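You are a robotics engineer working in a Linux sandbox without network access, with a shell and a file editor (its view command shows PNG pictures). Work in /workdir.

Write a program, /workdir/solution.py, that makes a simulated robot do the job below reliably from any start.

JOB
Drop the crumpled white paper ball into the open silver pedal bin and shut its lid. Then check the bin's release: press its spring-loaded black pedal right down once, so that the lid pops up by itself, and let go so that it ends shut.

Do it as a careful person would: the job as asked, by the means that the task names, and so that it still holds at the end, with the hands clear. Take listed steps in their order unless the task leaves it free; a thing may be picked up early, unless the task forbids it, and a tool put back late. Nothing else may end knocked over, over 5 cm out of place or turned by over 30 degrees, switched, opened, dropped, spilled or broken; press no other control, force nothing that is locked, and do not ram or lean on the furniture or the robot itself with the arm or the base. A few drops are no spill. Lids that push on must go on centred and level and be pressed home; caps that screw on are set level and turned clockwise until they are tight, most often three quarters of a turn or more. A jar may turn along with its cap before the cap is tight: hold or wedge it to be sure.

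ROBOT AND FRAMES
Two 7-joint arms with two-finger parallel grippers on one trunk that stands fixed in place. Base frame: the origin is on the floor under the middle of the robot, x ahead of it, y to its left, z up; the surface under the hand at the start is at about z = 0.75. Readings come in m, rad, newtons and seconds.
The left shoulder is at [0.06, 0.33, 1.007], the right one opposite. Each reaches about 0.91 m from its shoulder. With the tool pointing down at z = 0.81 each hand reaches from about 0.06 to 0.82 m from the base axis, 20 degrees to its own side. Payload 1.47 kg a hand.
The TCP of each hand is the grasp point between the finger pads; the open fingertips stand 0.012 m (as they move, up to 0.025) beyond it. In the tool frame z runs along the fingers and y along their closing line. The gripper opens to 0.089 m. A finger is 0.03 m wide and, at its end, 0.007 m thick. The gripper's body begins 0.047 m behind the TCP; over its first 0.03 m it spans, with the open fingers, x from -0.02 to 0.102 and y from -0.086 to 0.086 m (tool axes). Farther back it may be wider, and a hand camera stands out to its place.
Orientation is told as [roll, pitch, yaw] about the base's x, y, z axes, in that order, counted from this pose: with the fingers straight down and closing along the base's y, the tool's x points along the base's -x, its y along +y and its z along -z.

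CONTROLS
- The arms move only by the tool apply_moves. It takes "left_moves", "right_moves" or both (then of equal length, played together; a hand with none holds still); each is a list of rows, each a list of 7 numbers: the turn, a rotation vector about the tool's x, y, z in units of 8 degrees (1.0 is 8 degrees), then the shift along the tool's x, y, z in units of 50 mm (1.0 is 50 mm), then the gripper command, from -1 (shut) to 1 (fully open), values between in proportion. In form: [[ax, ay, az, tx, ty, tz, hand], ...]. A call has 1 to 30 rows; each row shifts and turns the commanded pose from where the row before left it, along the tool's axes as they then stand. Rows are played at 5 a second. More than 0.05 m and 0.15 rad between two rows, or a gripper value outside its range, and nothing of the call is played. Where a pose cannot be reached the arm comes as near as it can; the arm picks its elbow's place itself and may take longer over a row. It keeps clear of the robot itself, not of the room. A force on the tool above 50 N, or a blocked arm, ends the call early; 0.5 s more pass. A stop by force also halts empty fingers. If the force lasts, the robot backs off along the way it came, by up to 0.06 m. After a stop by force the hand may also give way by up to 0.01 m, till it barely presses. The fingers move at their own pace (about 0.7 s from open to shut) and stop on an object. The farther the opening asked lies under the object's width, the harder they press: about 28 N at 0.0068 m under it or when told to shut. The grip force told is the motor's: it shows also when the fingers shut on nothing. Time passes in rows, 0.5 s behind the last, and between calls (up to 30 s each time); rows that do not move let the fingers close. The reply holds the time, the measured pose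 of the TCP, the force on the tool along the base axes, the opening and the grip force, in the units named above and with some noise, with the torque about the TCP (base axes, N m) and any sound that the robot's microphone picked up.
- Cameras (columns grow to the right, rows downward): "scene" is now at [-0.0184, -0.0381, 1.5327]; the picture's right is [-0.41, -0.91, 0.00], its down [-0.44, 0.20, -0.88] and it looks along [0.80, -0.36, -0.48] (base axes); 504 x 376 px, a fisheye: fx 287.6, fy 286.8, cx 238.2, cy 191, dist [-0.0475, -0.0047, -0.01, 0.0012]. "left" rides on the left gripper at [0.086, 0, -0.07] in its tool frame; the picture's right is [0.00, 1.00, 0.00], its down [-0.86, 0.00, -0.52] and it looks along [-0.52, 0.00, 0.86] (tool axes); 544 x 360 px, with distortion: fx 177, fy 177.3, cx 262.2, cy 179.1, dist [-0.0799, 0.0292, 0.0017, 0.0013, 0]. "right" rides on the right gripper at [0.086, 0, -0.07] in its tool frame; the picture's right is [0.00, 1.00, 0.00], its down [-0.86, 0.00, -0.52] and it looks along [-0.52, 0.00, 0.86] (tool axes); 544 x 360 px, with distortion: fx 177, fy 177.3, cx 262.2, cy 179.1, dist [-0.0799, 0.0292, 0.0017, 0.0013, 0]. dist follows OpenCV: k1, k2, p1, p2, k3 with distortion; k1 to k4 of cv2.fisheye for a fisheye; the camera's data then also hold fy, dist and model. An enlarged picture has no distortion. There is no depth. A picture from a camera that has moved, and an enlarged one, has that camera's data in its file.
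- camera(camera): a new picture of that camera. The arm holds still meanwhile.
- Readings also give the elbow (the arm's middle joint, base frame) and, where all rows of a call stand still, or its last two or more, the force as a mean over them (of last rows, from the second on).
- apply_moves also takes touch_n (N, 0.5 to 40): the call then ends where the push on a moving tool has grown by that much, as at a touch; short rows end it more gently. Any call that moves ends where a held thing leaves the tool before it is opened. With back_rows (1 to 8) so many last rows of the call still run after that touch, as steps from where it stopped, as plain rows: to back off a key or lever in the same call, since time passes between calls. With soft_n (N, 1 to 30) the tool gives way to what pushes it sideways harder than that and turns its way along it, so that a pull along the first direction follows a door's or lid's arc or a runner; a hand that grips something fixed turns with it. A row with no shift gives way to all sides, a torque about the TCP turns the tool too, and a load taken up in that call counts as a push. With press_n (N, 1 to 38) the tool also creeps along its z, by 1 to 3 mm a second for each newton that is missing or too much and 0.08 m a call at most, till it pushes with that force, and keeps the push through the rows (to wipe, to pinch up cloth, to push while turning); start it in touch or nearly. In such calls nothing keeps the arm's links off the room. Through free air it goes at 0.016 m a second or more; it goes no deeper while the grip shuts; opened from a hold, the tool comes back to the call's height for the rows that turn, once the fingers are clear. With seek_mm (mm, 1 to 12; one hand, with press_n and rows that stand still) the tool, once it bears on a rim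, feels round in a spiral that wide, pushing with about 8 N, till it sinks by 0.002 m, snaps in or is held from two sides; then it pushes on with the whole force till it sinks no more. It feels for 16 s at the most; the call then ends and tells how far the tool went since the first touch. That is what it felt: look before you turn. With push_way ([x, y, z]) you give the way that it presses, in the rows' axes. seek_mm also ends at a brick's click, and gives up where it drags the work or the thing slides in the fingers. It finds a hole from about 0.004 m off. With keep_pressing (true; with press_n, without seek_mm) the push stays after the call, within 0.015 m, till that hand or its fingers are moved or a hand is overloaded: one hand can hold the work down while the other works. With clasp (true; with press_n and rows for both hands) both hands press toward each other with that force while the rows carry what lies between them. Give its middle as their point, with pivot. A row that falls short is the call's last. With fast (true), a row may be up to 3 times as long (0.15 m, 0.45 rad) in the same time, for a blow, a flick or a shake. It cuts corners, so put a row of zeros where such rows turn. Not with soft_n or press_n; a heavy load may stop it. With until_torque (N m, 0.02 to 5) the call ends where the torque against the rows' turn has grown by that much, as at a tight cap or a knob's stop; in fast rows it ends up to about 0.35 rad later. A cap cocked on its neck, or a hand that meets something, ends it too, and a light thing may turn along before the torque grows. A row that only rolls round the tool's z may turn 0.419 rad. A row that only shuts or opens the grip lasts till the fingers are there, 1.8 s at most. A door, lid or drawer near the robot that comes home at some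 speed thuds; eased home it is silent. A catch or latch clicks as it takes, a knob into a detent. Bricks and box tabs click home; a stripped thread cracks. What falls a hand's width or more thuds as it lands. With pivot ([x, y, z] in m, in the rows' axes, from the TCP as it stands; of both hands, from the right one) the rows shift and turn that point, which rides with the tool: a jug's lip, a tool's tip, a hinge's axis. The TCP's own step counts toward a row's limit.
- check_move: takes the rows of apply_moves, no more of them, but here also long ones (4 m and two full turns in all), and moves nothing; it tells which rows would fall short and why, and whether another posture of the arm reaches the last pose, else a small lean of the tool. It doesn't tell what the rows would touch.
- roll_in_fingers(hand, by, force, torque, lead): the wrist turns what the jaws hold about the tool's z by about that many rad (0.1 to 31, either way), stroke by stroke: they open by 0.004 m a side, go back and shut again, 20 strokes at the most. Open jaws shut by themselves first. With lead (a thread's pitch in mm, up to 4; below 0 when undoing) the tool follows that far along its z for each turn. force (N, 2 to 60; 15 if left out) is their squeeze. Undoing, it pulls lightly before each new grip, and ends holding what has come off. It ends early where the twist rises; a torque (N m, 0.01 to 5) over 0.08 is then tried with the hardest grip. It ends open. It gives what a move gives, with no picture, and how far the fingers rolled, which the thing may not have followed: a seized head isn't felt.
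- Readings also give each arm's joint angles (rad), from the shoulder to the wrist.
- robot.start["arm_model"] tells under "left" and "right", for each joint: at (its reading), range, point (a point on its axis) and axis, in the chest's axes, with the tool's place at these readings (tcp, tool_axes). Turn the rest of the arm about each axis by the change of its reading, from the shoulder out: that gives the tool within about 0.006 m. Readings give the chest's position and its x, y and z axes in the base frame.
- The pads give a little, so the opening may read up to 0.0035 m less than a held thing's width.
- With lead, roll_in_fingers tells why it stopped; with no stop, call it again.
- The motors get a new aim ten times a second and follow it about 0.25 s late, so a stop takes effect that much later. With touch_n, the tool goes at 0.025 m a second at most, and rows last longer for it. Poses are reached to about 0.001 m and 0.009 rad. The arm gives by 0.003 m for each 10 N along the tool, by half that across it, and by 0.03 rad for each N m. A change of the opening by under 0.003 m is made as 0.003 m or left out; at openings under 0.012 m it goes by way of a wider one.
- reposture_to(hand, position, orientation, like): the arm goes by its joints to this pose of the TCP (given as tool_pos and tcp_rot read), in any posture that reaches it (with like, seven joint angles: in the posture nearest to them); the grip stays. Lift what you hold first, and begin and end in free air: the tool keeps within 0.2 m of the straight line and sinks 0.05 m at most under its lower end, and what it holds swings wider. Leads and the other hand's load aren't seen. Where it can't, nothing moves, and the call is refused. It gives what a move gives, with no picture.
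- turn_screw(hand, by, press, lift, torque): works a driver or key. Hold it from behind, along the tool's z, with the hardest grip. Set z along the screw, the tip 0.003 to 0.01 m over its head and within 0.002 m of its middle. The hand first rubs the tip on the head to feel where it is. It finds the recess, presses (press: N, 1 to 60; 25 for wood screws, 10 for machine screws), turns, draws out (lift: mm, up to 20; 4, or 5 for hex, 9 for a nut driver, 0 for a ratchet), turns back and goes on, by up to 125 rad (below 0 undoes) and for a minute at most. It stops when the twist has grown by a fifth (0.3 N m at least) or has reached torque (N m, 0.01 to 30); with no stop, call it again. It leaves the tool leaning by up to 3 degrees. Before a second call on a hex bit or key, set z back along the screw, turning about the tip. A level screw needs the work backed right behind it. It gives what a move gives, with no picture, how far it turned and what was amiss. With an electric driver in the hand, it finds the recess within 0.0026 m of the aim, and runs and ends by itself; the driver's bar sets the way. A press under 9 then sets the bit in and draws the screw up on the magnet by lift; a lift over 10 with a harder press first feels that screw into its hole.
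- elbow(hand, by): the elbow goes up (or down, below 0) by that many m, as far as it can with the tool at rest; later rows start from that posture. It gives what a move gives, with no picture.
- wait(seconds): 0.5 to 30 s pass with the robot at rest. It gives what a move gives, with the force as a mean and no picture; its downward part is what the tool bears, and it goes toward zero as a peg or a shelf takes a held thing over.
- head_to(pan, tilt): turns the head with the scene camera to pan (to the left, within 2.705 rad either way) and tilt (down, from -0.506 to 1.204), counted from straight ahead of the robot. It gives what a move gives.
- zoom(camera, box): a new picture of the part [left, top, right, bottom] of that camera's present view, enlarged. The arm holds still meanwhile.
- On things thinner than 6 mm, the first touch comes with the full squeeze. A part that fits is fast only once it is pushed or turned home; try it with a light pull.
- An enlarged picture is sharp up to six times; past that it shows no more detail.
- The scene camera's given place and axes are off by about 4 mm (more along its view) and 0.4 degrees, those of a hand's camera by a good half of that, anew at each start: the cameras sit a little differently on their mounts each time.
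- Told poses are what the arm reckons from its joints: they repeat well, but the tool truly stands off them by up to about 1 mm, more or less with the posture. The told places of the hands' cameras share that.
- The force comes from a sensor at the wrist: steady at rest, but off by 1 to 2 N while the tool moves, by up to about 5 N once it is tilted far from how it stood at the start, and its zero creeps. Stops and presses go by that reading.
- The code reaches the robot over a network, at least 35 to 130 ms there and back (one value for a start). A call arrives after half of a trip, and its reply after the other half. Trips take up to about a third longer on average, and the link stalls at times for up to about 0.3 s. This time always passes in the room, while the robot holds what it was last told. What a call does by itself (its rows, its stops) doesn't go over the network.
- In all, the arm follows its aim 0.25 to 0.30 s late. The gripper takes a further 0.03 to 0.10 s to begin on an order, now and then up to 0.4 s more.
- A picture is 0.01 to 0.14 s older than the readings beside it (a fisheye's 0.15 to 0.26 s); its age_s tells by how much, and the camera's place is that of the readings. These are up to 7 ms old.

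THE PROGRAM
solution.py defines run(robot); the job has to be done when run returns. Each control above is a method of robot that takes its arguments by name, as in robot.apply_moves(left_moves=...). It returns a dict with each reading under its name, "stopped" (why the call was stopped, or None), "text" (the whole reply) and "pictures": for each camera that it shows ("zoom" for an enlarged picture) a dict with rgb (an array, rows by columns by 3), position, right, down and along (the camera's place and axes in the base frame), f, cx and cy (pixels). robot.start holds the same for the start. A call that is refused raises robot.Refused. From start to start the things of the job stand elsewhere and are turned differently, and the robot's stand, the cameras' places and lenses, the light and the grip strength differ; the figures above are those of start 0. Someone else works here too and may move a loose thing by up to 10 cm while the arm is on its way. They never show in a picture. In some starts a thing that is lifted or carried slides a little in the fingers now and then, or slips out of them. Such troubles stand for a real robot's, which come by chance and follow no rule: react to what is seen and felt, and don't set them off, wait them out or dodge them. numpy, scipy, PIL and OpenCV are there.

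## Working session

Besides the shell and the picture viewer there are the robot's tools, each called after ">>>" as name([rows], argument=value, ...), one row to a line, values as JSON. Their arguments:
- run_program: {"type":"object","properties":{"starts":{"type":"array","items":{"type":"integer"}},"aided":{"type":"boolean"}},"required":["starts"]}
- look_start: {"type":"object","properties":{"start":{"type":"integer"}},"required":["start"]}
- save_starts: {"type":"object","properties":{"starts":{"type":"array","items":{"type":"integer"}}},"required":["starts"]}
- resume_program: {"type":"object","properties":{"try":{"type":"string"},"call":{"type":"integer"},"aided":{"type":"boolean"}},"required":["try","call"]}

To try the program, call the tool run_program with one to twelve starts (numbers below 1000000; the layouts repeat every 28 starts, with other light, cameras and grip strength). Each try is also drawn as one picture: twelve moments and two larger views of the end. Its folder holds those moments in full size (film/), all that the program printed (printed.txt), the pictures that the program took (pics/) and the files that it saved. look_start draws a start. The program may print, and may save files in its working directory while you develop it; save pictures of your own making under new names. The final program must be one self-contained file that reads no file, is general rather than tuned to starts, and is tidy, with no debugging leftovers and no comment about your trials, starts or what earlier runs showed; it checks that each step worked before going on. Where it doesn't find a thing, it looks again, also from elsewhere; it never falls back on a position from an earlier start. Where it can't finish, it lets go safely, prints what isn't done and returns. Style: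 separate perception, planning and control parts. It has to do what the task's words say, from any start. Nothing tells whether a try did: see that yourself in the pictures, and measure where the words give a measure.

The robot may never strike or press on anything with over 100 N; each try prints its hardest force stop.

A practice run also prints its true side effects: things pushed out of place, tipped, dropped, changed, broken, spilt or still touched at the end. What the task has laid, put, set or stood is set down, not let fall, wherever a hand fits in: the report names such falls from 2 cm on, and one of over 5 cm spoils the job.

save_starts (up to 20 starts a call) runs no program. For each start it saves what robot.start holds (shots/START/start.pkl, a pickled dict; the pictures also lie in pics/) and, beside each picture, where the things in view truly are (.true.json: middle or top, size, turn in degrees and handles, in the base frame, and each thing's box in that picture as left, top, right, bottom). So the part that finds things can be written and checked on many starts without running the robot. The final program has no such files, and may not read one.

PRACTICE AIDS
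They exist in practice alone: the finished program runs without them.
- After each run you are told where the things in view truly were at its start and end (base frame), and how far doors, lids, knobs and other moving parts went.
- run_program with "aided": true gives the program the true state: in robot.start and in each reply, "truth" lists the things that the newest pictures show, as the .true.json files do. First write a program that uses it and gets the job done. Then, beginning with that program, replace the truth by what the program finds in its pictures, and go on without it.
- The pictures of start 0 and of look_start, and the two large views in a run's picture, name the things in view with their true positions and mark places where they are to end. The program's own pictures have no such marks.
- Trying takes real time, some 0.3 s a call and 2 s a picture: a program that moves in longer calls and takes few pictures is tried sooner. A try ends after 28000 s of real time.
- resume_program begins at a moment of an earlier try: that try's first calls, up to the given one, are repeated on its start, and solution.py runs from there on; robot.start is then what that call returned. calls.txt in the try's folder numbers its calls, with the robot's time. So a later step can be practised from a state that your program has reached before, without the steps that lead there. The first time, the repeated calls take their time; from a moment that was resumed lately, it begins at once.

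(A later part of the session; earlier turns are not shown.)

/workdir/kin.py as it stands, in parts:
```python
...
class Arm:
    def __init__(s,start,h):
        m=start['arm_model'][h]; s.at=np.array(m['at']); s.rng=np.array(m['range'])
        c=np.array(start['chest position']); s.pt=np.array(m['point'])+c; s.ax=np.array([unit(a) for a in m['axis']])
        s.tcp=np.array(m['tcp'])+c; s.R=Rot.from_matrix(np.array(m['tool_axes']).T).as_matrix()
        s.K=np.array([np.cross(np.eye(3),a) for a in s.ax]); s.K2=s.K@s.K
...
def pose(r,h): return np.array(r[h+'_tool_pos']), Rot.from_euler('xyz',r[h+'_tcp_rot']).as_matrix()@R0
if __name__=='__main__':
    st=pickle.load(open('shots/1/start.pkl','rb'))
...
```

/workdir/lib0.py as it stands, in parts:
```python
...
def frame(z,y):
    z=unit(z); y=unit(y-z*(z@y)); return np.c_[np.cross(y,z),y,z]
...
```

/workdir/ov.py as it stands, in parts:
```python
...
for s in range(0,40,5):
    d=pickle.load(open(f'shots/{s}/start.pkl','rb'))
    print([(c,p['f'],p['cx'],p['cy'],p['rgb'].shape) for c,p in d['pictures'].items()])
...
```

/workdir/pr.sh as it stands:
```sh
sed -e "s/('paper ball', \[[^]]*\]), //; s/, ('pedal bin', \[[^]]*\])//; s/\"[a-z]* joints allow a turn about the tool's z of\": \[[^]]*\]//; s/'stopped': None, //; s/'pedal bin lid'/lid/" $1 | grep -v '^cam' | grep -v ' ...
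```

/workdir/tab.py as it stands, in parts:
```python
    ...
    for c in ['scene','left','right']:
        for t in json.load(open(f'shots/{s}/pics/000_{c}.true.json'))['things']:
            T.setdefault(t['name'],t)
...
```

View /workdir/v/a.png

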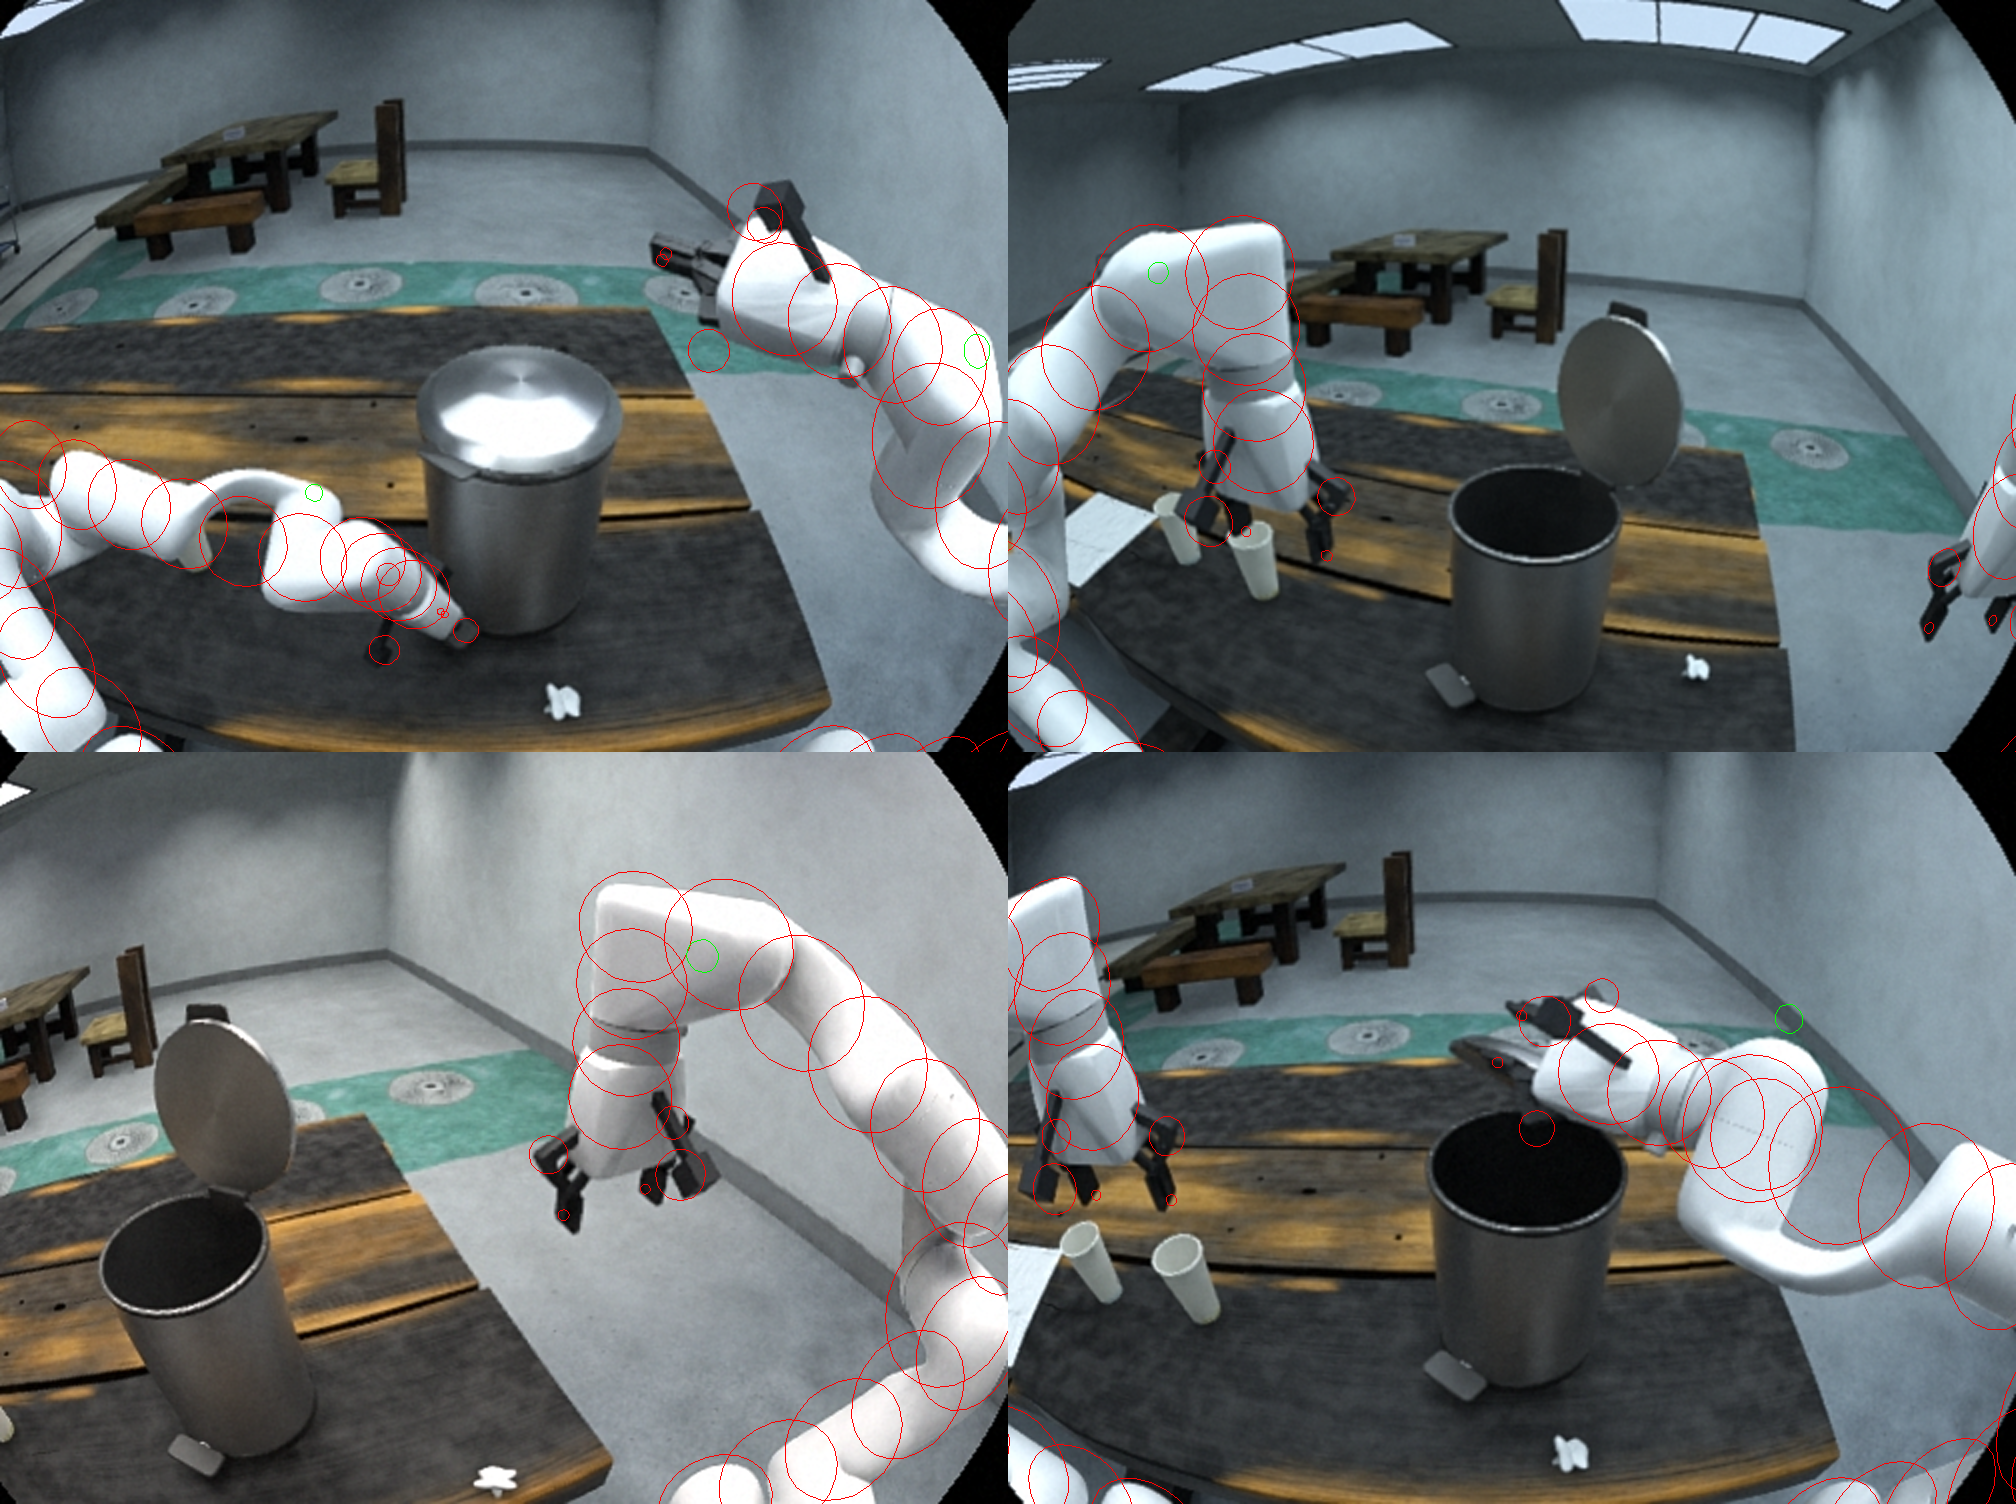

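```bash
mkdir -p /workdir/src; cd /workdir/src; cat > a_head.py <<'E'
"""Drop the paper ball into the pedal bin, ease the lid shut, and try the pedal once.

Perception fits the outline of the bin to the pictures and finds the ball as a white blob.
Planning draws many candidate paths and rates them with a model of the arms and the bin.
Control plays the best path and checks every step by sight or by feel before it goes on.
Lengths are in metres and angles in radians, in the base frame unless said otherwise.
"""
from dataclasses import dataclass, replace

import cv2
import numpy as np
from scipy import ndimage, optimize
from scipy.spatial.transform import Rotation

UP = np.array([0.0, 0.0, 1.0])
SIDES = ("left", "right")
TABLE_Z = 0.75

# The bin, in its own frame: from the middle of its foot, x towards the pedal, z up.
BIN_RADIUS = 0.125
BIN_HEIGHT = 0.345
HINGE = np.array([-0.125, 0.0, 0.349])
PEDAL_MIDDLE = np.array([0.151, 0.0, 0.044])
PEDAL_HALF = np.array([0.025, 0.045, 0.005])
PEDAL_TRAVEL = 0.031

# The lid, in its own frame: from the hinge, x towards the tab, z out of its top.
LID_MIDDLE = 0.126
LID_RADIUS = 0.127
LID_DOME = 0.028
TAB_MIDDLE = np.array([0.2625, 0.0, 0.004])
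TAB_HALF = np.array([0.0135, 0.038, 0.003])

BALL_RADIUS = 0.025
BALL_HEIGHT = 0.018

# The gripper, in the tool frame.
FULL_GAP = 0.089
FINGER_HALF_WIDTH = 0.015
CAMERA_PLACE = np.array([0.086, 0.0, -0.07])
CAMERA_LOOK = np.array([-0.52, 0.0, 0.854])
TOOL_DOWN = np.diag([-1.0, 1.0, -1.0])


class Failure(Exception):
    """A step of the job cannot be done."""


# ---------------------------------------------------------------------------- geometry

def length(vectors):
    return np.linalg.norm(vectors, axis=-1)


def unit(vectors):
    return vectors / np.maximum(length(vectors), 1e-12)[..., None]


def turn(axis, angles):
    """Rotation matrices about the "x", "y" or "z" axis."""
    vectors = np.multiply.outer(angles, np.eye(3)["xyz".index(axis)])
    return Rotation.from_rotvec(vectors).as_matrix()


def turn_between(start, end):
    """Rotation vectors from one orientation to another, in the axes of the first."""
    return Rotation.from_matrix(np.swapaxes(start, -1, -2) @ end).as_rotvec()


def rotate(rotations, vectors):
    return (rotations @ np.asarray(vectors, float)[..., None])[..., 0]


def fingertip_reach(gap):
    """How far the fingertips stand beyond the TCP at an opening."""
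    return 0.025 - 0.013 * (gap / FULL_GAP) ** 2


@dataclass(frozen=True)
class Bin:
    """Where the bin stands, which way its pedal points and how far its lid is open."""
    foot: np.ndarray
    yaw: float
    lid: float

    @property
    def axes(self):
        return turn("z", self.yaw)

    @property
    def mouth(self):
        return self.foot + BIN_HEIGHT * UP

    @property
    def lid_axes(self):
        return self.axes @ turn("y", -self.lid)

    def on_body(self, points):
        return self.foot + points @ self.axes.T

    def on_lid(self, points):
        return self.on_body(HINGE) + points @ self.lid_axes.T


E
cat > c_plan.py <<'E'
# ---------------------------------------------------------------------------- planning

CANDIDATES = 600
CLUTTER_HEIGHT = 0.13
CAGE_GAP = 0.042
HOVER = 0.09


class ArmModel:
    """Kinematics of one arm and a cover of spheres for it, for many postures at once."""

    def __init__(self, start, side):
        model = start["arm_model"][side]
        chest = np.array(start["chest position"])
        self.reference = np.array(model["at"])
        self.low, self.high = np.array(model["range"]).T
        self.points = np.array(model["point"]) + chest
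        self.axes = unit(np.array(model["axis"]))
        self.tcp = np.array(model["tcp"]) + chest
        self.tool = Rotation.from_matrix(np.array(model["tool_axes"]).T).as_matrix()
        self.skews = np.array([np.cross(np.eye(3), axis) for axis in self.axes])
        self.shoulder = self.points[0]
        self.bow = 1.0 if side == "left" else -1.0

    def forward(self, joints):
        """The tool's place and axes, and a point on each joint's axis with its direction."""
        change = (joints - self.reference)[..., None, None]
        turns = (np.eye(3) + np.sin(change) * self.skews
                 + (1 - np.cos(change)) * (self.skews @ self.skews))
        rotation, shift = np.tile(np.eye(3), (len(joints), 1, 1)), np.zeros(3)
        points, axes = [], []
        for i in range(7):
            points.append(rotation @ self.points[i] + shift)
            axes.append(rotation @ self.axes[i])
            rotation = rotation @ turns[:, i]
            shift = points[-1] - rotation @ self.points[i]
        return (rotation @ self.tcp + shift, rotation @ self.tool,
                np.stack(points, 1), np.stack(axes, 1))

    def track(self, joints, place, rotation):
        """The least change of the joints that takes the tool to a pose nearby."""
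        for _ in range(2):
            now, axes_now, points, axes = self.forward(joints)
            twist = 0.5 * np.cross(axes_now, rotation, axis=1).sum(2)
            error = np.concatenate([place - now, twist], 1)
            columns = np.concatenate([np.cross(axes, now[:, None] - points), axes], 2)
            normal = np.swapaxes(columns, 1, 2) @ columns + 1e-4 * np.eye(6)
            change = (columns @ np.linalg.solve(normal, error[..., None]))[..., 0]
            joints = joints + np.clip(change, -0.3, 0.3)
        return joints, length(error[:, :3]) + 0.2 * length(twist)

    def spheres(self, joints, gap):
        """Middles and radii of the spheres round the "fingers", the "hand" and the "links"."""
        place, rotation, points, axes = self.forward(joints)
        tip, half = fingertip_reach(gap), gap / 2
        fingers = [(x, y * (half + 0.0035), tip - z, 0.004)
                   for x in (-0.011, 0.011) for y in (-1, 1) for z in (0.004, 0.024)]
        hand = [(0, y * (half + out), z, 0.018)
                for y in (-1, 1) for out, z in ((0.018, tip - 0.055), (0.026, -0.062))]
        hand += [(0, -0.02, -0.068, 0.022), (0, 0.02, -0.068, 0.022), (0.086, 0, -0.078, 0.024),
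                 (0, -0.014, -0.104, 0.037), (0, 0.014, -0.104, 0.037), (0.06, 0, -0.11, 0.015),
                 (0, 0, -0.145, 0.047), (0, 0, -0.195, 0.047)]
        cover = {}
        for name, rows in (("fingers", np.array(fingers)), ("hand", np.array(hand))):
            cover[name] = place[:, None] + rows[:, :3] @ np.swapaxes(rotation, 1, 2), rows[:, 3]
        elbow, wrist = points[:, 3], points[:, 4]
        forearm = axes[:, 4] * np.sum((wrist - elbow) * axes[:, 4], 1, keepdims=True)
        bow = self.bow * axes[:, 5]
        links = [(place - 0.245 * rotation[:, :, 2], 0.052), (wrist, 0.052),
                 (wrist + 0.065 * bow, 0.05), (wrist - 0.25 * forearm + 0.075 * bow, 0.045),
                 (wrist - 0.45 * forearm + 0.02 * bow, 0.058), (wrist - 0.7 * forearm, 0.055),
                 (wrist - 0.95 * forearm, 0.06), (elbow, 0.08),
                 ((points[:, 1] + points[:, 2]) / 2, 0.07)]
        cover["links"] = np.stack([m for m, _ in links], 1), np.array([r for _, r in links])
        return cover

    def strain(self, joints):
        """How near each posture is to a joint's end, or to a straight or folded elbow."""
        room = np.minimum(joints - self.low, self.high - joints).min(1)
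        return np.minimum(room, np.minimum(joints[:, 3] - 0.45, 2.95 - joints[:, 3]))


def distance_outside(excess):
    """Signed distance to a solid, from how far a point lies beyond each of its bounds."""
    return length(np.maximum(excess, 0)) + np.minimum(excess.max(-1), 0)


def distances_to_bin(bin_, points):
    """Distances from points to the bin's body, its lid and its pedal."""
    body = (points - bin_.foot) @ bin_.axes
    lid = (points - bin_.on_body(HINGE)) @ bin_.lid_axes
    radial = np.hypot(lid[..., 0] - LID_MIDDLE, lid[..., 1])
    dome = LID_DOME * np.sqrt(np.maximum(1 - (radial / LID_RADIUS) ** 2, 0.1))
    can = np.stack([length(body[..., :2]) - BIN_RADIUS, body[..., 2] - BIN_HEIGHT], -1)
    disc = np.stack([radial - LID_RADIUS, np.maximum(-lid[..., 2], lid[..., 2] - dome)], -1)
    tab = np.abs(lid - TAB_MIDDLE) - TAB_HALF
    return {"body": distance_outside(can),
            "lid": np.minimum(distance_outside(disc), distance_outside(tab)),
            "pedal": distance_outside(np.abs(body - PEDAL_MIDDLE) - PEDAL_HALF)}


@dataclass
class Stop:
    """A pose on a path; while planning, one pose for each candidate path."""
    name: str
    place: np.ndarray
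    rotation: np.ndarray
    gap: float
    lid: float = None
    near: tuple = ()

    def backed(self, name, distance):
        return replace(self, name=name, place=self.place - distance * self.rotation[..., 2])

    def raised(self, name, height):
        return replace(self, name=name, place=self.place + height * UP)


class Planner:
    """Draws candidate paths for one arm from its present posture, and ranks those that are clear."""

    MARGINS = {"fingers": 0.006, "hand": 0.01, "links": 0.02}

    def __init__(self, model, joints, other_arm, bin_, random):
        self.model, self.joints, self.bin, self.random = model, joints, bin_, random
        self.other_arm = other_arm
        place, rotation, _, _ = model.forward(joints[None])
        self.here = Stop("here", place[0], rotation[0], FULL_GAP)

    def draw(self, low, high):
        return self.random.uniform(low, high, CANDIDATES)

    def draw_degrees(self, low, high):
        return np.radians(self.draw(low, high))

    def detours(self, start, end, carrying=False):
        """Two random stops between two others, some of them turning the long way round."""
        spread = self.draw(0, 1)[:, None]
        twist = self.random.choice([0, 0, -2 * np.pi, 2 * np.pi], CANDIDATES)
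        whole = turn_between(start.rotation, end.rotation)
        stops = []
        for share in (1 / 3, 2 / 3):
            place = start.place + share * (end.place - start.place)
            place = place + spread * self.random.normal(0, 0.1, (CANDIDATES, 3))
            place = place + spread * self.draw(0, 0.2)[:, None] * unit(
                self.model.shoulder + 0.4 * UP - place)
            wobble = spread * self.random.normal(0, 0.2, (CANDIDATES, 3))
            rotation = (start.rotation @ Rotation.from_rotvec(share * whole + wobble).as_matrix()
                        @ turn("z", share * twist))
            stops.append(Stop("approach", place, rotation, end.gap))
        return stops

    def clearance(self, joints, stop, bin_):
        """The least room that each posture leaves beyond the margins, and a price for crowding."""
        least, crowding = np.inf, 0.0
        for part, (middles, radii) in self.model.spheres(joints, stop.gap).items():
            gaps = distances_to_bin(bin_, middles)
            gaps["table"] = middles[..., 2] - bin_.foot[2] - CLUTTER_HEIGHT * (part == "links")
            gaps["mast"] = length(middles[..., :2] - [-0.11, 0.0]) - 0.05
            if part != "fingers":
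                others, other_radii = self.other_arm
                gaps["arm"] = (length(middles[:, :, None] - others) - other_radii).min(2)
            for name, gap in gaps.items():
                if part == "fingers" and name in stop.near:
                    continue
                room = (gap - radii).min(1) - self.MARGINS[part]
                least = np.minimum(least, room)
                crowding = crowding + np.exp(-np.maximum(room, 0) / 0.015)
        return least, crowding

    def rank(self, stops, price=0.0):
        """The paths through these stops that are clear and within reach, the best first."""
        shape = (CANDIDATES,)
        price = np.broadcast_to(price, shape).astype(float)
        alive = np.flatnonzero(np.isfinite(price))
        joints = np.tile(self.joints, (len(alive), 1))
        stops = [replace(s, place=np.broadcast_to(s.place, shape + (3,)),
                         rotation=np.broadcast_to(s.rotation, shape + (3, 3)))
                 for s in [self.here] + stops]
        lid = self.bin.lid
        start_room = self.clearance(self.joints[None], replace(stops[1], near=()), self.bin)[0][0]
        least_room = min(0.0, start_room - 0.002)
        least_strain = min(0.08, self.model.strain(self.joints[None])[0] - 0.02)
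        for start, end in zip(stops, stops[1:]):
            if not len(alive):
                return []
            lid_before, lid = lid, lid if end.lid is None else end.lid
            shift, swing = end.place - start.place, turn_between(start.rotation, end.rotation)
            span = length(shift) + 0.15 * length(swing)
            price = price + span
            steps = int(max(span[alive].max() / 0.035, abs(lid - lid_before) / 0.15)) + 1
            for share in np.arange(1, steps + 1) / steps:
                if not len(alive):
                    return []
                rotation = start.rotation[alive] @ Rotation.from_rotvec(share * swing[alive]).as_matrix()
                moved, error = self.model.track(
                    joints, start.place[alive] + share * shift[alive], rotation)
                bin_ = replace(self.bin, lid=lid_before + share * (lid - lid_before))
                room, crowding = self.clearance(moved, end, bin_)
                strain = self.model.strain(moved)
                effort = length(moved - joints)
                price[alive] += 0.1 * effort + (span[alive] / steps) * (
                    6 * crowding + 8 * np.exp(-np.maximum(strain, 0) / 0.15))
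                good = (room > least_room) & (strain > least_strain) & (error < 0.01)
                alive, joints = alive[good], moved[good]
            least_room = 0.0
        return [[replace(s, place=s.place[i], rotation=s.rotation[i]) for s in stops[1:]]
                for i in alive[np.argsort(price[alive])]]

    def by_way_of_detours(self, stops, price=0.0):
        return self.rank(self.detours(self.here, stops[0]) + stops, price)

    def to_pose(self, place, rotation):
        """Paths to one given pose."""
        return self.by_way_of_detours([Stop("approach", place, rotation, FULL_GAP)])

    def grasp_stops(self, ball, yaw, lean):
        """Above the ball, round it with the fingertips just off the table, and above it again."""
        rotation = turn("z", yaw) @ turn("y", lean) @ TOOL_DOWN
        height = (fingertip_reach(0) * np.cos(lean) + FINGER_HALF_WIDTH * np.abs(np.sin(lean))
                  + 0.003)
        beyond = (height - BALL_HEIGHT) / np.cos(lean)
        place = ball.place - beyond[..., None] * rotation[..., 2]
        grasp = Stop("grasp", place, rotation, FULL_GAP, near=("table",))
        return [grasp.backed("approach", HOVER), grasp, grasp.backed("lift", 0.05)]

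    def to_ball(self, ball):
        """Paths to a grasp, closing across the ball where it is narrow."""
        yaw = self.draw_degrees(-180, 180)
        lean = self.draw_degrees(-45, 45) * (self.draw(0, 1) < 0.6)
        price = 2.0 * np.abs(lean) + 40 * ball.width_across(yaw)
        return self.by_way_of_detours(self.grasp_stops(ball, yaw, lean), price)

    def over_mouth(self):
        """Poses just over the bin's opening from which the hand's camera sees its floor."""
        away = self.bin.foot - self.model.shoulder
        heading = np.arctan2(away[1], away[0]) + self.draw_degrees(-35, 35)
        rotation = (turn("z", heading) @ turn("y", -self.draw_degrees(0, 60)) @ TOOL_DOWN
                    @ turn("z", np.pi + self.draw_degrees(-70, 70)))
        offset = np.stack([self.draw(0, 0.03), self.draw(-0.02, 0.02),
                           BIN_HEIGHT + self.draw(0.04, 0.07)], 1)
        place = self.bin.on_body(offset)
        camera = place + rotation @ CAMERA_PLACE
        aside = length((camera - self.bin.foot)[:, :2])
        squint = np.arccos(np.sum(unit(self.bin.foot - camera) * (rotation @ CAMERA_LOOK), 1))
        price = np.where((aside < 0.085) & (squint < 0.55), 10 * length(offset[:, :2]), np.inf)
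        return Stop("approach", place, rotation, FULL_GAP), price

    def to_look_inside(self):
        stop, price = self.over_mouth()
        return self.by_way_of_detours([stop], price)

    def to_drop(self):
        """Paths that carry the ball low towards the bin, then up and over its opening."""
        drop, price = self.over_mouth()
        stops = self.detours(self.here, drop)
        outward = self.here.place - self.bin.foot
        heading = np.arctan2(outward[1], outward[0]) + self.draw_degrees(-40, 40)
        for stop, lowest, highest in zip(stops, (0.08, BIN_HEIGHT), (0.3, BIN_HEIGHT + 0.1)):
            radius = self.draw(0.15, 0.32)
            stop.place = self.bin.foot + np.stack(
                [radius * np.cos(heading), radius * np.sin(heading), self.draw(lowest, highest)], 1)
            price = price + 2 * radius
        return self.rank(stops + [drop], price)

    def to_shut_lid(self):
        """Paths that take the tab loosely between the fingers and lead it down its arc."""
        side = np.sign((self.bin.foot - self.model.shoulder) @ self.bin.axes[:, 1])
        swings = self.draw_degrees(0, 30), self.draw_degrees(0, 70)
        dips = self.draw_degrees(-10, 10), self.draw_degrees(0, 20)
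        lags = self.draw_degrees(-12, 12), self.draw_degrees(0, 30)
        across = np.array([[1.0, 0, 0], [0, 0, side], [0, -side, 0]])
        corner = np.array([-FINGER_HALF_WIDTH, side * CAGE_GAP / 2, fingertip_reach(CAGE_GAP)])
        angles = np.append(np.linspace(self.bin.lid, 0.14, 9), [0.0])
        stops = []
        for angle in angles:
            share = 1 - angle / self.bin.lid
            swing, dip, lag = (first + share * (last - first) for first, last in (swings, dips, lags))
            bin_ = replace(self.bin, lid=angle)
            rotation = (bin_.lid_axes @ turn("y", -lag) @ across
                        @ turn("y", -swing) @ turn("x", -side * dip))
            depth = np.interp(angle, [0.15, 0.6], [0.263, 0.252])
            slack = np.interp(angle, [0.0, 0.14], [0.02, 0.016])
            anchor = bin_.on_lid(np.array([depth, -side * 0.012, -slack]))
            stops.append(Stop("lead" if angle > 0.1 else "land", anchor - rotation @ corner,
                              rotation, CAGE_GAP, angle, near=("lid", "body")))
        stops[0].name = "straddle"
        ready = replace(stops[0].backed("approach", 0.085), near=())
        return self.by_way_of_detours([ready] + stops + [stops[-1].backed("leave", 0.07)])

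    def to_pedal(self):
        """Paths that set the shut fingertips over the pedal and push it straight down."""
        lean = self.draw_degrees(20, 50)
        heading = self.bin.yaw + self.draw_degrees(-35, 35)
        flip = self.random.choice([0, np.pi], CANDIDATES)
        rotation = turn("z", heading) @ turn("y", lean) @ TOOL_DOWN @ turn("z", flip)
        edge = np.stack([-FINGER_HALF_WIDTH * np.cos(flip), 0 * flip, fingertip_reach(0) + 0 * flip], 1)
        spot = self.bin.on_body(PEDAL_MIDDLE + [0.009, 0, 0])
        touch = Stop("touch", spot - rotate(rotation, edge), rotation, 0.0, near=("pedal",))
        ready = touch.raised("ready", 0.02)
        above = replace(ready.backed("approach", 0.06), near=())
        down = replace(touch.raised("press", -PEDAL_TRAVEL), lid=1.25, near=("pedal", "table"))
        price = 1.0 * np.abs(heading - self.bin.yaw) + 1.0 * np.abs(lean - 0.5)
        return self.by_way_of_detours([above, ready, touch, down], price)


E
cd ..; cat > simplan.py <<'E'
import sys,time,pickle,json
src=''.join(open(f'src/{n}.py').read() for n in ['a_head','c_plan']); exec(src)
np.set_printoptions(precision=2,suppress=True,linewidth=200)
def truth(s):
    T={}
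    for c in ['scene','left','right']:
        for t in json.load(open(f'shots/{s}/pics/000_{c}.true.json'))['things']: T.setdefault(t['name'],t)
    yaw=np.radians(140); piv=np.array(T['pedal bin lid']['pivot'])
    foot=np.round((piv-turn('z',yaw)@HINGE)/0.05)*0.05
    return Bin(foot,yaw,np.radians(94)),np.array(T['paper ball']['centre'])
class B:
    def __init__(s,p): s.place=p
    def width_across(s,y): return 0*y+0.04
def runpath(m,q,path,bin_,pl):
    info=[9,9]
    for st in path:
        p,R,_,_=m.forward(q[None]); w=turn_between(R[0],st.rotation)
        n=int((length(st.place-p[0])+0.15*length(w))/0.015)+1
        if st.lid is not None: bin_=replace(bin_,lid=st.lid)
        for k in range(1,n+1):
            q=m.track(q[None],p+(st.place-p)*k/n,R@Rotation.from_rotvec(w*k/n).as_matrix())[0][0]
            info[1]=min(info[1],m.strain(q[None])[0])
        info[0]=min(info[0],pl.clearance(q[None],st,bin_)[0][0])
    return q,info
if __name__=='__main__':
  for s in map(int,sys.argv[1:]):
    st=pickle.load(open(f'shots/{s}/start.pkl','rb')); bin_,ball=truth(s); ball[2]=0.768
    M={h:ArmModel(st,h) for h in SIDES}; Q={h:M[h].reference.copy() for h in SIDES}; rnd=np.random.default_rng(0)
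    print('start',s,bin_.foot,ball)
    def step(h,name,f,upto=None):
        o=[x for x in SIDES if x!=h][0]; c=M[o].spheres(Q[o][None],FULL_GAP)
        other=np.concatenate([c[k][0][0] for k in('hand','links')]),np.concatenate([c[k][1] for k in('hand','links')])
        pl=Planner(M[h],Q[h],other,bin_,rnd); t=time.time(); ps=f(pl)
        if not ps: print('   ',name,'NONE'); return
        Q[h],info=runpath(M[h],Q[h],ps[0][:upto],bin_,pl)
        print(f'    {name:6s} n={len(ps):3d} t={time.time()-t:.1f} room {info[0]:.3f} strain {info[1]:.2f}',Q[h],'z',ps[0][-1].rotation[:,2],'x',ps[0][-1].rotation[:,0])
    step('right','ball',lambda p:p.to_ball(B(ball)))
    step('right','drop',lambda p:p.to_drop())
    step('right','lid',lambda p:p.to_shut_lid())
    bin_=replace(bin_,lid=0.0)
    step('right','home',lambda p:p.to_pose(M['right'].tcp,TOOL_DOWN))
    step('left','pedal',lambda p:p.to_pedal())
E
python3 simplan.py 0 1 6 8 14 15 17 18
```

```text
start 0 [0.6  0.1  0.75] [ 0.32 -0.22  0.77]
    ball   n= 65 t=0.9 room 0.044 strain 0.14 [ 1.13 -0.41 -0.83  2.75 -0.36  0.82 -2.51] z [-0.11  0.   -0.99] x [-0.99  0.    0.11]
    drop   n= 72 t=0.6 room 0.017 strain 0.23 [ 1.14  0.41 -0.79  1.32  0.86  1.09 -1.63] z [ 0.21  0.6  -0.77] x [-0.34  0.78  0.52]
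    lid    n= 27 t=0.8 room 0.007 strain 0.71 [ 1.95  0.07 -0.72  2.24  1.02 -0.68 -1.86] z [ 0.79  0.57 -0.24] x [-0.46  0.8   0.38]
    home   n=  1 t=0.6 room 0.110 strain 0.11 [ 0.59 -0.58 -0.31  1.75 -0.18  1.95 -2.88] z [ 0.  0. -1.] x [-1.  0.  0.]
    pedal NONE
start 1 [ 0.55 -0.05  0.75] [ 0.31 -0.12  0.77]
    ball   n=106 t=1.0 room 0.043 strain 0.20 [ 1.26 -0.25 -0.58  2.72 -0.23  0.65 -2.27] z [ 0.  0. -1.] x [-1.   -0.01  0.  ]
    drop   n=106 t=0.7 room 0.021 strain 0.25 [ 1.14 -0.18 -0.69  1.9   0.38  0.84 -1.45] z [ 0.3   0.56 -0.77] x [-0.22  0.83  0.52]
    lid    n= 68 t=1.0 room 0.011 strain 0.72 [ 0.85 -0.21  0.42  2.1  -1.1   1.24  0.34] z [ 0.89 -0.11 -0.44] x [0.18 0.98 0.1 ]
    home   n=289 t=1.4 room 0.099 strain 0.65 [ 1.47 -0.87 -0.57  1.7  -0.52  2.16 -2.37] z [ 0.  0. -1.] x [-1.  0.  0.]
    pedal NONE
start 6 [0.65 0.15 0.75] [ 0.69 -0.16  0.77]
    ball   n=131 t=0.9 room 0.043 strain 0.45 [ 0.67  0.86 -0.59  1.32  0.49  1.11 -2.01] z [ 0.  0. -1.] x [-0.44  0.9   0.  ]
    drop   n= 15 t=0.5 room 0.024 strain 0.66 [ 1.16  0.56 -0.64  1.11  0.22  0.9  -0.29] z [ 0.56  0.28 -0.78] x [0.43 0.71 0.56]
    lid    n=  8 t=1.1 room 0.011 strain 0.43 [ 1.99  0.48 -0.95  2.04  0.88 -0.56 -1.74] z [ 0.83  0.53 -0.16] x [-0.52  0.85  0.11]
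    home   n=  2 t=0.6 room 0.093 strain 0.13 [ 0.5  -0.57 -0.26  1.75 -0.15  1.94 -2.93] z [ 0.  0. -1.] x [-1.  0.  0.]
    pedal NONE
start 8 [ 0.65 -0.05  0.75] [ 0.71 -0.28  0.77]
    ball   n= 44 t=0.8 room 0.027 strain 0.44 [ 0.53  0.86 -0.74  1.41  0.78  1.1  -1.59] z [ 0.06  0.14 -0.99] x [0.36 0.92 0.16]
    drop   n= 14 t=0.4 room 0.033 strain 0.76 [ 0.96  0.12 -0.5   1.7  -0.11  0.63  0.26] z [ 0.63  0.2  -0.75] x [0.72 0.21 0.66]
    lid    n= 78 t=1.2 room 0.010 strain 0.45 [ 1.29 -0.11 -0.22  2.02 -1.26  1.07  0.4 ] z [ 0.9  -0.09 -0.44] x [0.19 0.96 0.21]
    home   n=294 t=1.4 room 0.092 strain 0.72 [ 1.64 -0.95 -0.56  1.68 -0.59  2.24 -2.25] z [ 0.  0. -1.] x [-1.  0.  0.]
    pedal NONE
start 14 [ 0.65 -0.15  0.75] [ 0.39 -0.26  0.77]
    ball   n=105 t=1.3 room 0.043 strain 0.22 [ 0.82 -0.24 -0.64  2.7  -0.23  0.65 -1.56] z [ 0.  0. -1.] x [-0.37  0.93  0.  ]
    drop   n=128 t=0.8 room 0.034 strain 0.26 [ 0.78  0.1  -0.54  1.59  0.23  0.94 -0.87] z [ 0.46  0.26 -0.85] x [0.4  0.8  0.46]
    lid    n= 58 t=1.1 room 0.010 strain 0.42 [ 0.54 -0.41  0.28  2.32 -1.15  0.79  0.28] z [ 0.9  -0.09 -0.44] x [0.19 0.96 0.21]
    home   n=320 t=1.3 room 0.089 strain 0.55 [ 1.34 -0.81 -0.56  1.71 -0.47  2.11 -2.46] z [ 0.  0. -1.] x [-1.  0.  0.]
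    pedal NONE
start 15 [0.6  0.1  0.75] [ 0.66 -0.12  0.77]
    ball   n= 35 t=0.8 room 0.019 strain 0.45 [ 0.72  0.7  -0.56  1.59  0.6   0.92 -1.27] z [ 0.06  0.14 -0.99] x [0.36 0.92 0.16]
    drop   n= 10 t=0.4 room 0.033 strain 0.63 [ 0.98  0.26 -0.3   1.51 -0.07  0.68  0.23] z [ 0.57  0.33 -0.75] x [0.66 0.37 0.66]
    lid    n= 60 t=1.1 room 0.012 strain 0.78 [ 2.06  0.37 -0.85  1.79 -1.32  1.1   0.51] z [ 0.99 -0.01 -0.15] x [0.02 1.   0.09]
    home   n=289 t=1.3 room 0.094 strain 0.58 [ 2.12 -1.17 -0.44  1.61 -0.76  2.53 -1.86] z [ 0.  0. -1.] x [-1.  0.  0.]
    pedal NONE
start 17 [0.6  0.2  0.75] [ 0.54 -0.06  0.77]
    ball   n=151 t=0.9 room 0.043 strain 0.44 [ 1.02  0.5  -0.56  1.88  0.34  0.86 -2.14] z [ 0.  0. -1.] x [-0.76  0.65  0.  ]
    drop   n= 29 t=0.5 room 0.020 strain 0.37 [ 0.89  0.69 -0.48  0.82  0.81  1.2  -1.48] z [ 0.15  0.62 -0.77] x [-0.42  0.74  0.52]
    lid    n= 13 t=0.8 room 0.006 strain 0.47 [ 1.31  0.38 -0.05  2.02  0.75 -0.88 -1.98] z [ 0.76  0.64 -0.08] x [-0.64  0.76  0.05]
    home   n= 54 t=0.7 room 0.124 strain 0.49 [ 1.21 -0.76 -0.54  1.72 -0.41  2.07 -2.54] z [ 0.  0. -1.] x [-1.  0.  0.]
    pedal NONE
start 18 [ 0.5  -0.1   0.75] [ 0.49 -0.48  0.77]
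    ball   n=171 t=0.9 room 0.043 strain 0.42 [ 1.62 -0.5  -1.91  2.23 -0.65  0.84 -2.3 ] z [ 0.  0. -1.] x [-0.76  0.65  0.  ]
    drop   n= 39 t=0.6 room 0.021 strain 0.41 [ 0.71 -0.23 -0.19  1.88 -0.1   1.14 -0.85] z [ 0.33  0.13 -0.94] x [0.14 0.97 0.19]
    lid    n= 64 t=1.0 room 0.011 strain 0.60 [ 0.53 -0.56  0.7   2.31 -0.83  1.1   0.21] z [ 0.89 -0.11 -0.44] x [0.18 0.98 0.1 ]
    home   n=422 t=1.2 room 0.112 strain 0.58 [ 1.41 -0.84 -0.57  1.7  -0.49  2.14 -2.41] z [ 0.  0. -1.] x [-1.  0.  0.]
    pedal NONE
```

```bash
cd /workdir; python3 - <<'E'
import re
p='src/a_head.py'; s=open(p).read()
s=s.replace("PEDAL_MIDDLE = np.array([0.151, 0.0, 0.044])","PEDAL_MIDDLE = np.array([0.151, 0.0, 0.039])")
open(p,'w').write(s)
p='src/c_plan.py'; s=open(p).read()
s=s.replace("CANDIDATES = 600","CANDIDATES = 1500")
s=s.replace('''if part == "fingers" and name in stop.near:''','''if name in stop.near and (part == "fingers" or name == "pedal"):''')
s=s.replace("PEDAL_MIDDLE + [0.009, 0, 0]","PEDAL_MIDDLE + [0.009, 0, PEDAL_HALF[2]]")
s=s.replace('''    def to_pose(self, place, rotation):
        """Paths to one given pose."""
        return self.by_way_of_detours([Stop("approach", place, rotation, FULL_GAP)])
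''','''    def to_rest(self):
        """Paths to a place beside the robot, clear of the bin and of the head's view of it."""
        outward = np.sign(self.model.shoulder[1])
        place = self.model.shoulder + np.stack(
            [self.draw(0.22, 0.34), outward * self.draw(0.02, 0.14), self.draw(0.18, 0.3)], 1)
        upright = self.draw(0, 1)[:, None] * turn_between(self.here.rotation, TOOL_DOWN)
        rotation = self.here.rotation @ Rotation.from_rotvec(upright).as_matrix()
        return self.by_way_of_detours([Stop("approach", place, rotation, FULL_GAP)])
''')
open(p,'w').write(s)
p='simplan.py'; s=open(p).read()
s=s.replace("p.to_pose(M['right'].tcp,TOOL_DOWN)","p.to_rest()")
open(p,'w').write(s)
E
python3 simplan.py 0 1 6 8 9 14 17 18
```

```text
start 0 [0.6  0.1  0.75] [ 0.32 -0.22  0.77]
    ball   n=154 t=2.6 room 0.044 strain 0.28 [ 1.29 -0.25 -1.02  2.6  -0.11  0.94 -2.61] z [-0.28  0.04 -0.96] x [-0.95  0.14  0.28]
    drop   n=157 t=1.6 room 0.029 strain 0.37 [ 1.19  0.44 -0.71  1.2   0.39  1.07 -1.  ] z [ 0.38  0.34 -0.86] x [-0.02  0.93  0.36]
    lid    n= 85 t=2.8 room 0.008 strain 0.39 [ 2.63  0.47 -1.65  2.39  0.43 -0.46 -1.11] z [ 0.79  0.57 -0.22] x [-0.51  0.81  0.3 ]
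    home   n=  1 t=0.4 room 0.066 strain 0.09 [ 1.98  0.55 -2.7   1.71  0.47  1.98  2.7 ] z [ 0.08  0.2  -0.98] x [-0.98  0.17 -0.05]
    pedal  n=171 t=2.8 room 0.004 strain 0.29 [ 1.67 -1.61 -1.68  2.59 -1.93  1.09 -2.62] z [ 0.39 -0.3  -0.87] x [-0.69  0.53 -0.5 ]
start 1 [ 0.55 -0.05  0.75] [ 0.31 -0.12  0.77]
    ball   n=294 t=2.3 room 0.043 strain 0.20 [ 1.2  -0.25 -0.52  2.72 -0.2   0.65 -2.21] z [ 0.  0. -1.] x [-1.    0.07  0.  ]
    drop   n=249 t=1.3 room 0.022 strain 0.25 [ 1.05  0.17 -0.63  1.41  0.19  1.42 -1.25] z [ 0.12  0.15 -0.98] x [-0.11  0.98  0.13]
    lid    n=214 t=2.4 room 0.013 strain 0.98 [ 0.99  0.06  0.43  1.91 -1.23  1.61  0.43] z [ 0.89 -0.31 -0.32] x [0.33 0.94 0.  ]
    home   n=662 t=2.8 room 0.070 strain 0.55 [ 1.1  -1.34 -0.18  2.38 -1.18  1.46 -0.8 ] z [ 0.89 -0.17 -0.42] x [ 0.13  0.98 -0.13]
    pedal  n=217 t=3.6 room 0.004 strain 0.32 [ 2.25 -1.02 -1.75  2.51 -1.91  0.76 -1.93] z [ 0.39 -0.3  -0.87] x [-0.69  0.53 -0.5 ]
start 6 [0.65 0.15 0.75] [ 0.69 -0.16  0.77]
    ball   n=367 t=2.4 room 0.043 strain 0.43 [ 0.72  0.89 -0.7   1.32  0.58  1.14 -2.12] z [ 0.  0. -1.] x [-0.5   0.87  0.  ]
    drop   n= 36 t=1.0 room 0.020 strain 0.63 [ 1.32  0.7  -0.97  1.08  0.36  0.93 -0.13] z [ 0.63  0.16 -0.76] x [0.56 0.59 0.59]
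    lid    n= 11 t=3.6 room 0.014 strain 0.44 [ 1.75  0.44 -0.66  2.06  0.8  -0.75 -1.77] z [ 0.84  0.54 -0.09] x [-0.53  0.84  0.09]
    home   n=184 t=3.5 room 0.077 strain 0.32 [ 0.11 -1.29 -0.45  2.53  0.57  0.98 -2.59] z [ 0.75  0.6  -0.27] x [-0.63  0.78 -0.01]
    pedal  n=174 t=3.5 room 0.004 strain 0.38 [ 1.67 -1.56 -1.67  2.48 -1.97  1.07 -2.46] z [ 0.46 -0.21 -0.86] x [-0.78  0.35 -0.51]
start 8 [ 0.65 -0.05  0.75] [ 0.71 -0.28  0.77]
    ball   n=121 t=2.0 room 0.037 strain 0.46 [ 0.56  0.84 -0.78  1.48  0.86  1.07 -1.54] z [ 0.1   0.18 -0.98] x [0.46 0.86 0.2 ]
    drop   n= 46 t=1.1 room 0.024 strain 0.73 [ 1.08  0.18 -0.73  1.65  0.61  0.65  0.05] z [ 0.53  0.49 -0.69] x [ 0.83 -0.15  0.53]
    lid    n=162 t=2.7 room 0.007 strain 0.63 [ 1.6  -0.13 -0.56  1.96 -1.12  1.05  0.2 ] z [ 0.83 -0.05 -0.55] x [0.17 0.97 0.17]
    home   n=712 t=3.1 room 0.068 strain 0.67 [ 1.43 -1.36 -0.22  2.15 -1.09  1.74 -0.78] z [ 0.78  0.06 -0.62] x [-0.03  1.    0.06]
    pedal  n=249 t=3.4 room 0.004 strain 0.57 [ 2.35 -1.15 -1.82  2.22 -1.82  0.76 -2.2 ] z [ 0.39 -0.3  -0.87] x [-0.69  0.53 -0.5 ]
start 9 [ 0.5  -0.05  0.75] [ 0.48 -0.39  0.77]
    ball   n=425 t=2.3 room 0.043 strain 0.42 [ 1.69 -0.36 -1.82  2.36 -0.52  0.76 -2.42] z [ 0.  0. -1.] x [-0.89  0.45  0.  ]
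    drop   n= 99 t=1.3 room 0.021 strain 0.36 [ 0.9  -0.31 -0.32  2.01  0.09  0.87 -1.3 ] z [ 0.35  0.41 -0.84] x [-0.31  0.9   0.31]
    lid    n=234 t=2.5 room 0.013 strain 0.92 [ 0.48  0.08  1.07  1.92 -1.21  1.75  0.49] z [ 0.89 -0.31 -0.32] x [0.33 0.94 0.  ]
    home   n=670 t=2.7 room 0.075 strain 0.52 [ 0.86 -1.31 -0.18  2.4  -1.05  1.27 -0.88] z [ 0.89 -0.17 -0.42] x [ 0.13  0.98 -0.13]
    pedal  n=209 t=2.8 room 0.004 strain 0.20 [ 2.22 -0.92 -1.69  2.63 -1.94  0.73 -1.78] z [ 0.39 -0.3  -0.87] x [-0.69  0.53 -0.5 ]
start 14 [ 0.65 -0.15  0.75] [ 0.39 -0.26  0.77]
    ball   n=346 t=2.3 room 0.043 strain 0.22 [ 0.92 -0.25 -0.73  2.69 -0.28  0.66 -1.74] z [ 0.  0. -1.] x [-0.56  0.83  0.  ]
    drop   n=308 t=1.5 room 0.032 strain 0.27 [ 0.79  0.1  -0.51  1.57  0.12  1.02 -0.55] z [ 0.42  0.18 -0.89] x [0.59 0.69 0.42]
    lid    n=173 t=2.5 room 0.013 strain 0.37 [ 0.98 -0.15  0.09  2.15 -1.33  1.28  0.37] z [ 0.89 -0.31 -0.32] x [0.33 0.94 0.  ]
    home   n=676 t=3.3 room 0.071 strain 0.54 [ 1.05 -1.34 -0.18  2.38 -1.16  1.41 -0.81] z [ 0.89 -0.17 -0.42] x [ 0.13  0.98 -0.13]
    pedal  n=236 t=3.5 room 0.005 strain 0.34 [ 2.71 -1.03 -1.99  2.03 -1.76  0.62 -2.1 ] z [ 0.39 -0.35 -0.85] x [-0.63  0.57 -0.53]
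start 17 [0.6  0.2  0.75] [ 0.54 -0.06  0.77]
    ball   n=412 t=2.9 room 0.043 strain 0.44 [ 1.04  0.5  -0.58  1.88  0.36  0.86 -2.19] z [ 0.  0. -1.] x [-0.79  0.61  0.  ]
    drop   n= 62 t=1.4 room 0.013 strain 0.71 [ 1.17  0.55 -0.59  1.16  0.51  0.81 -0.99] z [ 0.43  0.5  -0.75] x [-0.09  0.85  0.52]
    lid    n= 26 t=2.0 room 0.007 strain 0.52 [ 2.13  0.45 -1.16  2.14  0.31 -0.49 -0.88] z [ 0.71  0.67 -0.2 ] x [-0.53  0.7   0.48]
    home   n= 41 t=0.9 room 0.103 strain 0.50 [ 1.44 -0.66 -0.79  1.38 -0.44  2.1  -2.55] z [ 0.02  0.12 -0.99] x [-1.    0.09 -0.01]
    pedal  n=110 t=2.8 room 0.005 strain 0.22 [ 1.42 -1.59 -1.66  2.67 -2.01  1.18 -2.35] z [ 0.47 -0.11 -0.88] x [-0.85  0.2  -0.48]
start 18 [ 0.5  -0.1   0.75] [ 0.49 -0.48  0.77]
    ball   n=441 t=2.5 room 0.043 strain 0.42 [ 1.6  -0.53 -1.88  2.23 -0.68  0.86 -2.34] z [ 0.  0. -1.] x [-0.8  0.6  0. ]
    drop   n= 94 t=1.3 room 0.021 strain 0.39 [ 0.81 -0.4  -0.31  2.09  0.05  0.88 -1.27] z [ 0.38  0.38 -0.84] x [-0.23  0.92  0.31]
    lid    n=199 t=2.9 room 0.013 strain 0.72 [ 0.08 -0.49  1.18  2.15 -0.83  1.3   0.27] z [ 0.89 -0.31 -0.32] x [0.33 0.94 0.  ]
    home   n=685 t=2.9 room 0.078 strain 0.50 [ 0.73 -1.29 -0.17  2.41 -0.96  1.16 -0.93] z [ 0.89 -0.17 -0.42] x [ 0.13  0.98 -0.13]
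    pedal  n=193 t=3.4 room 0.004 strain 0.33 [ 2.5  -0.76 -1.8   2.5  -1.84  0.63 -1.69] z [ 0.38 -0.3  -0.88] x [-0.69  0.55 -0.48]
```

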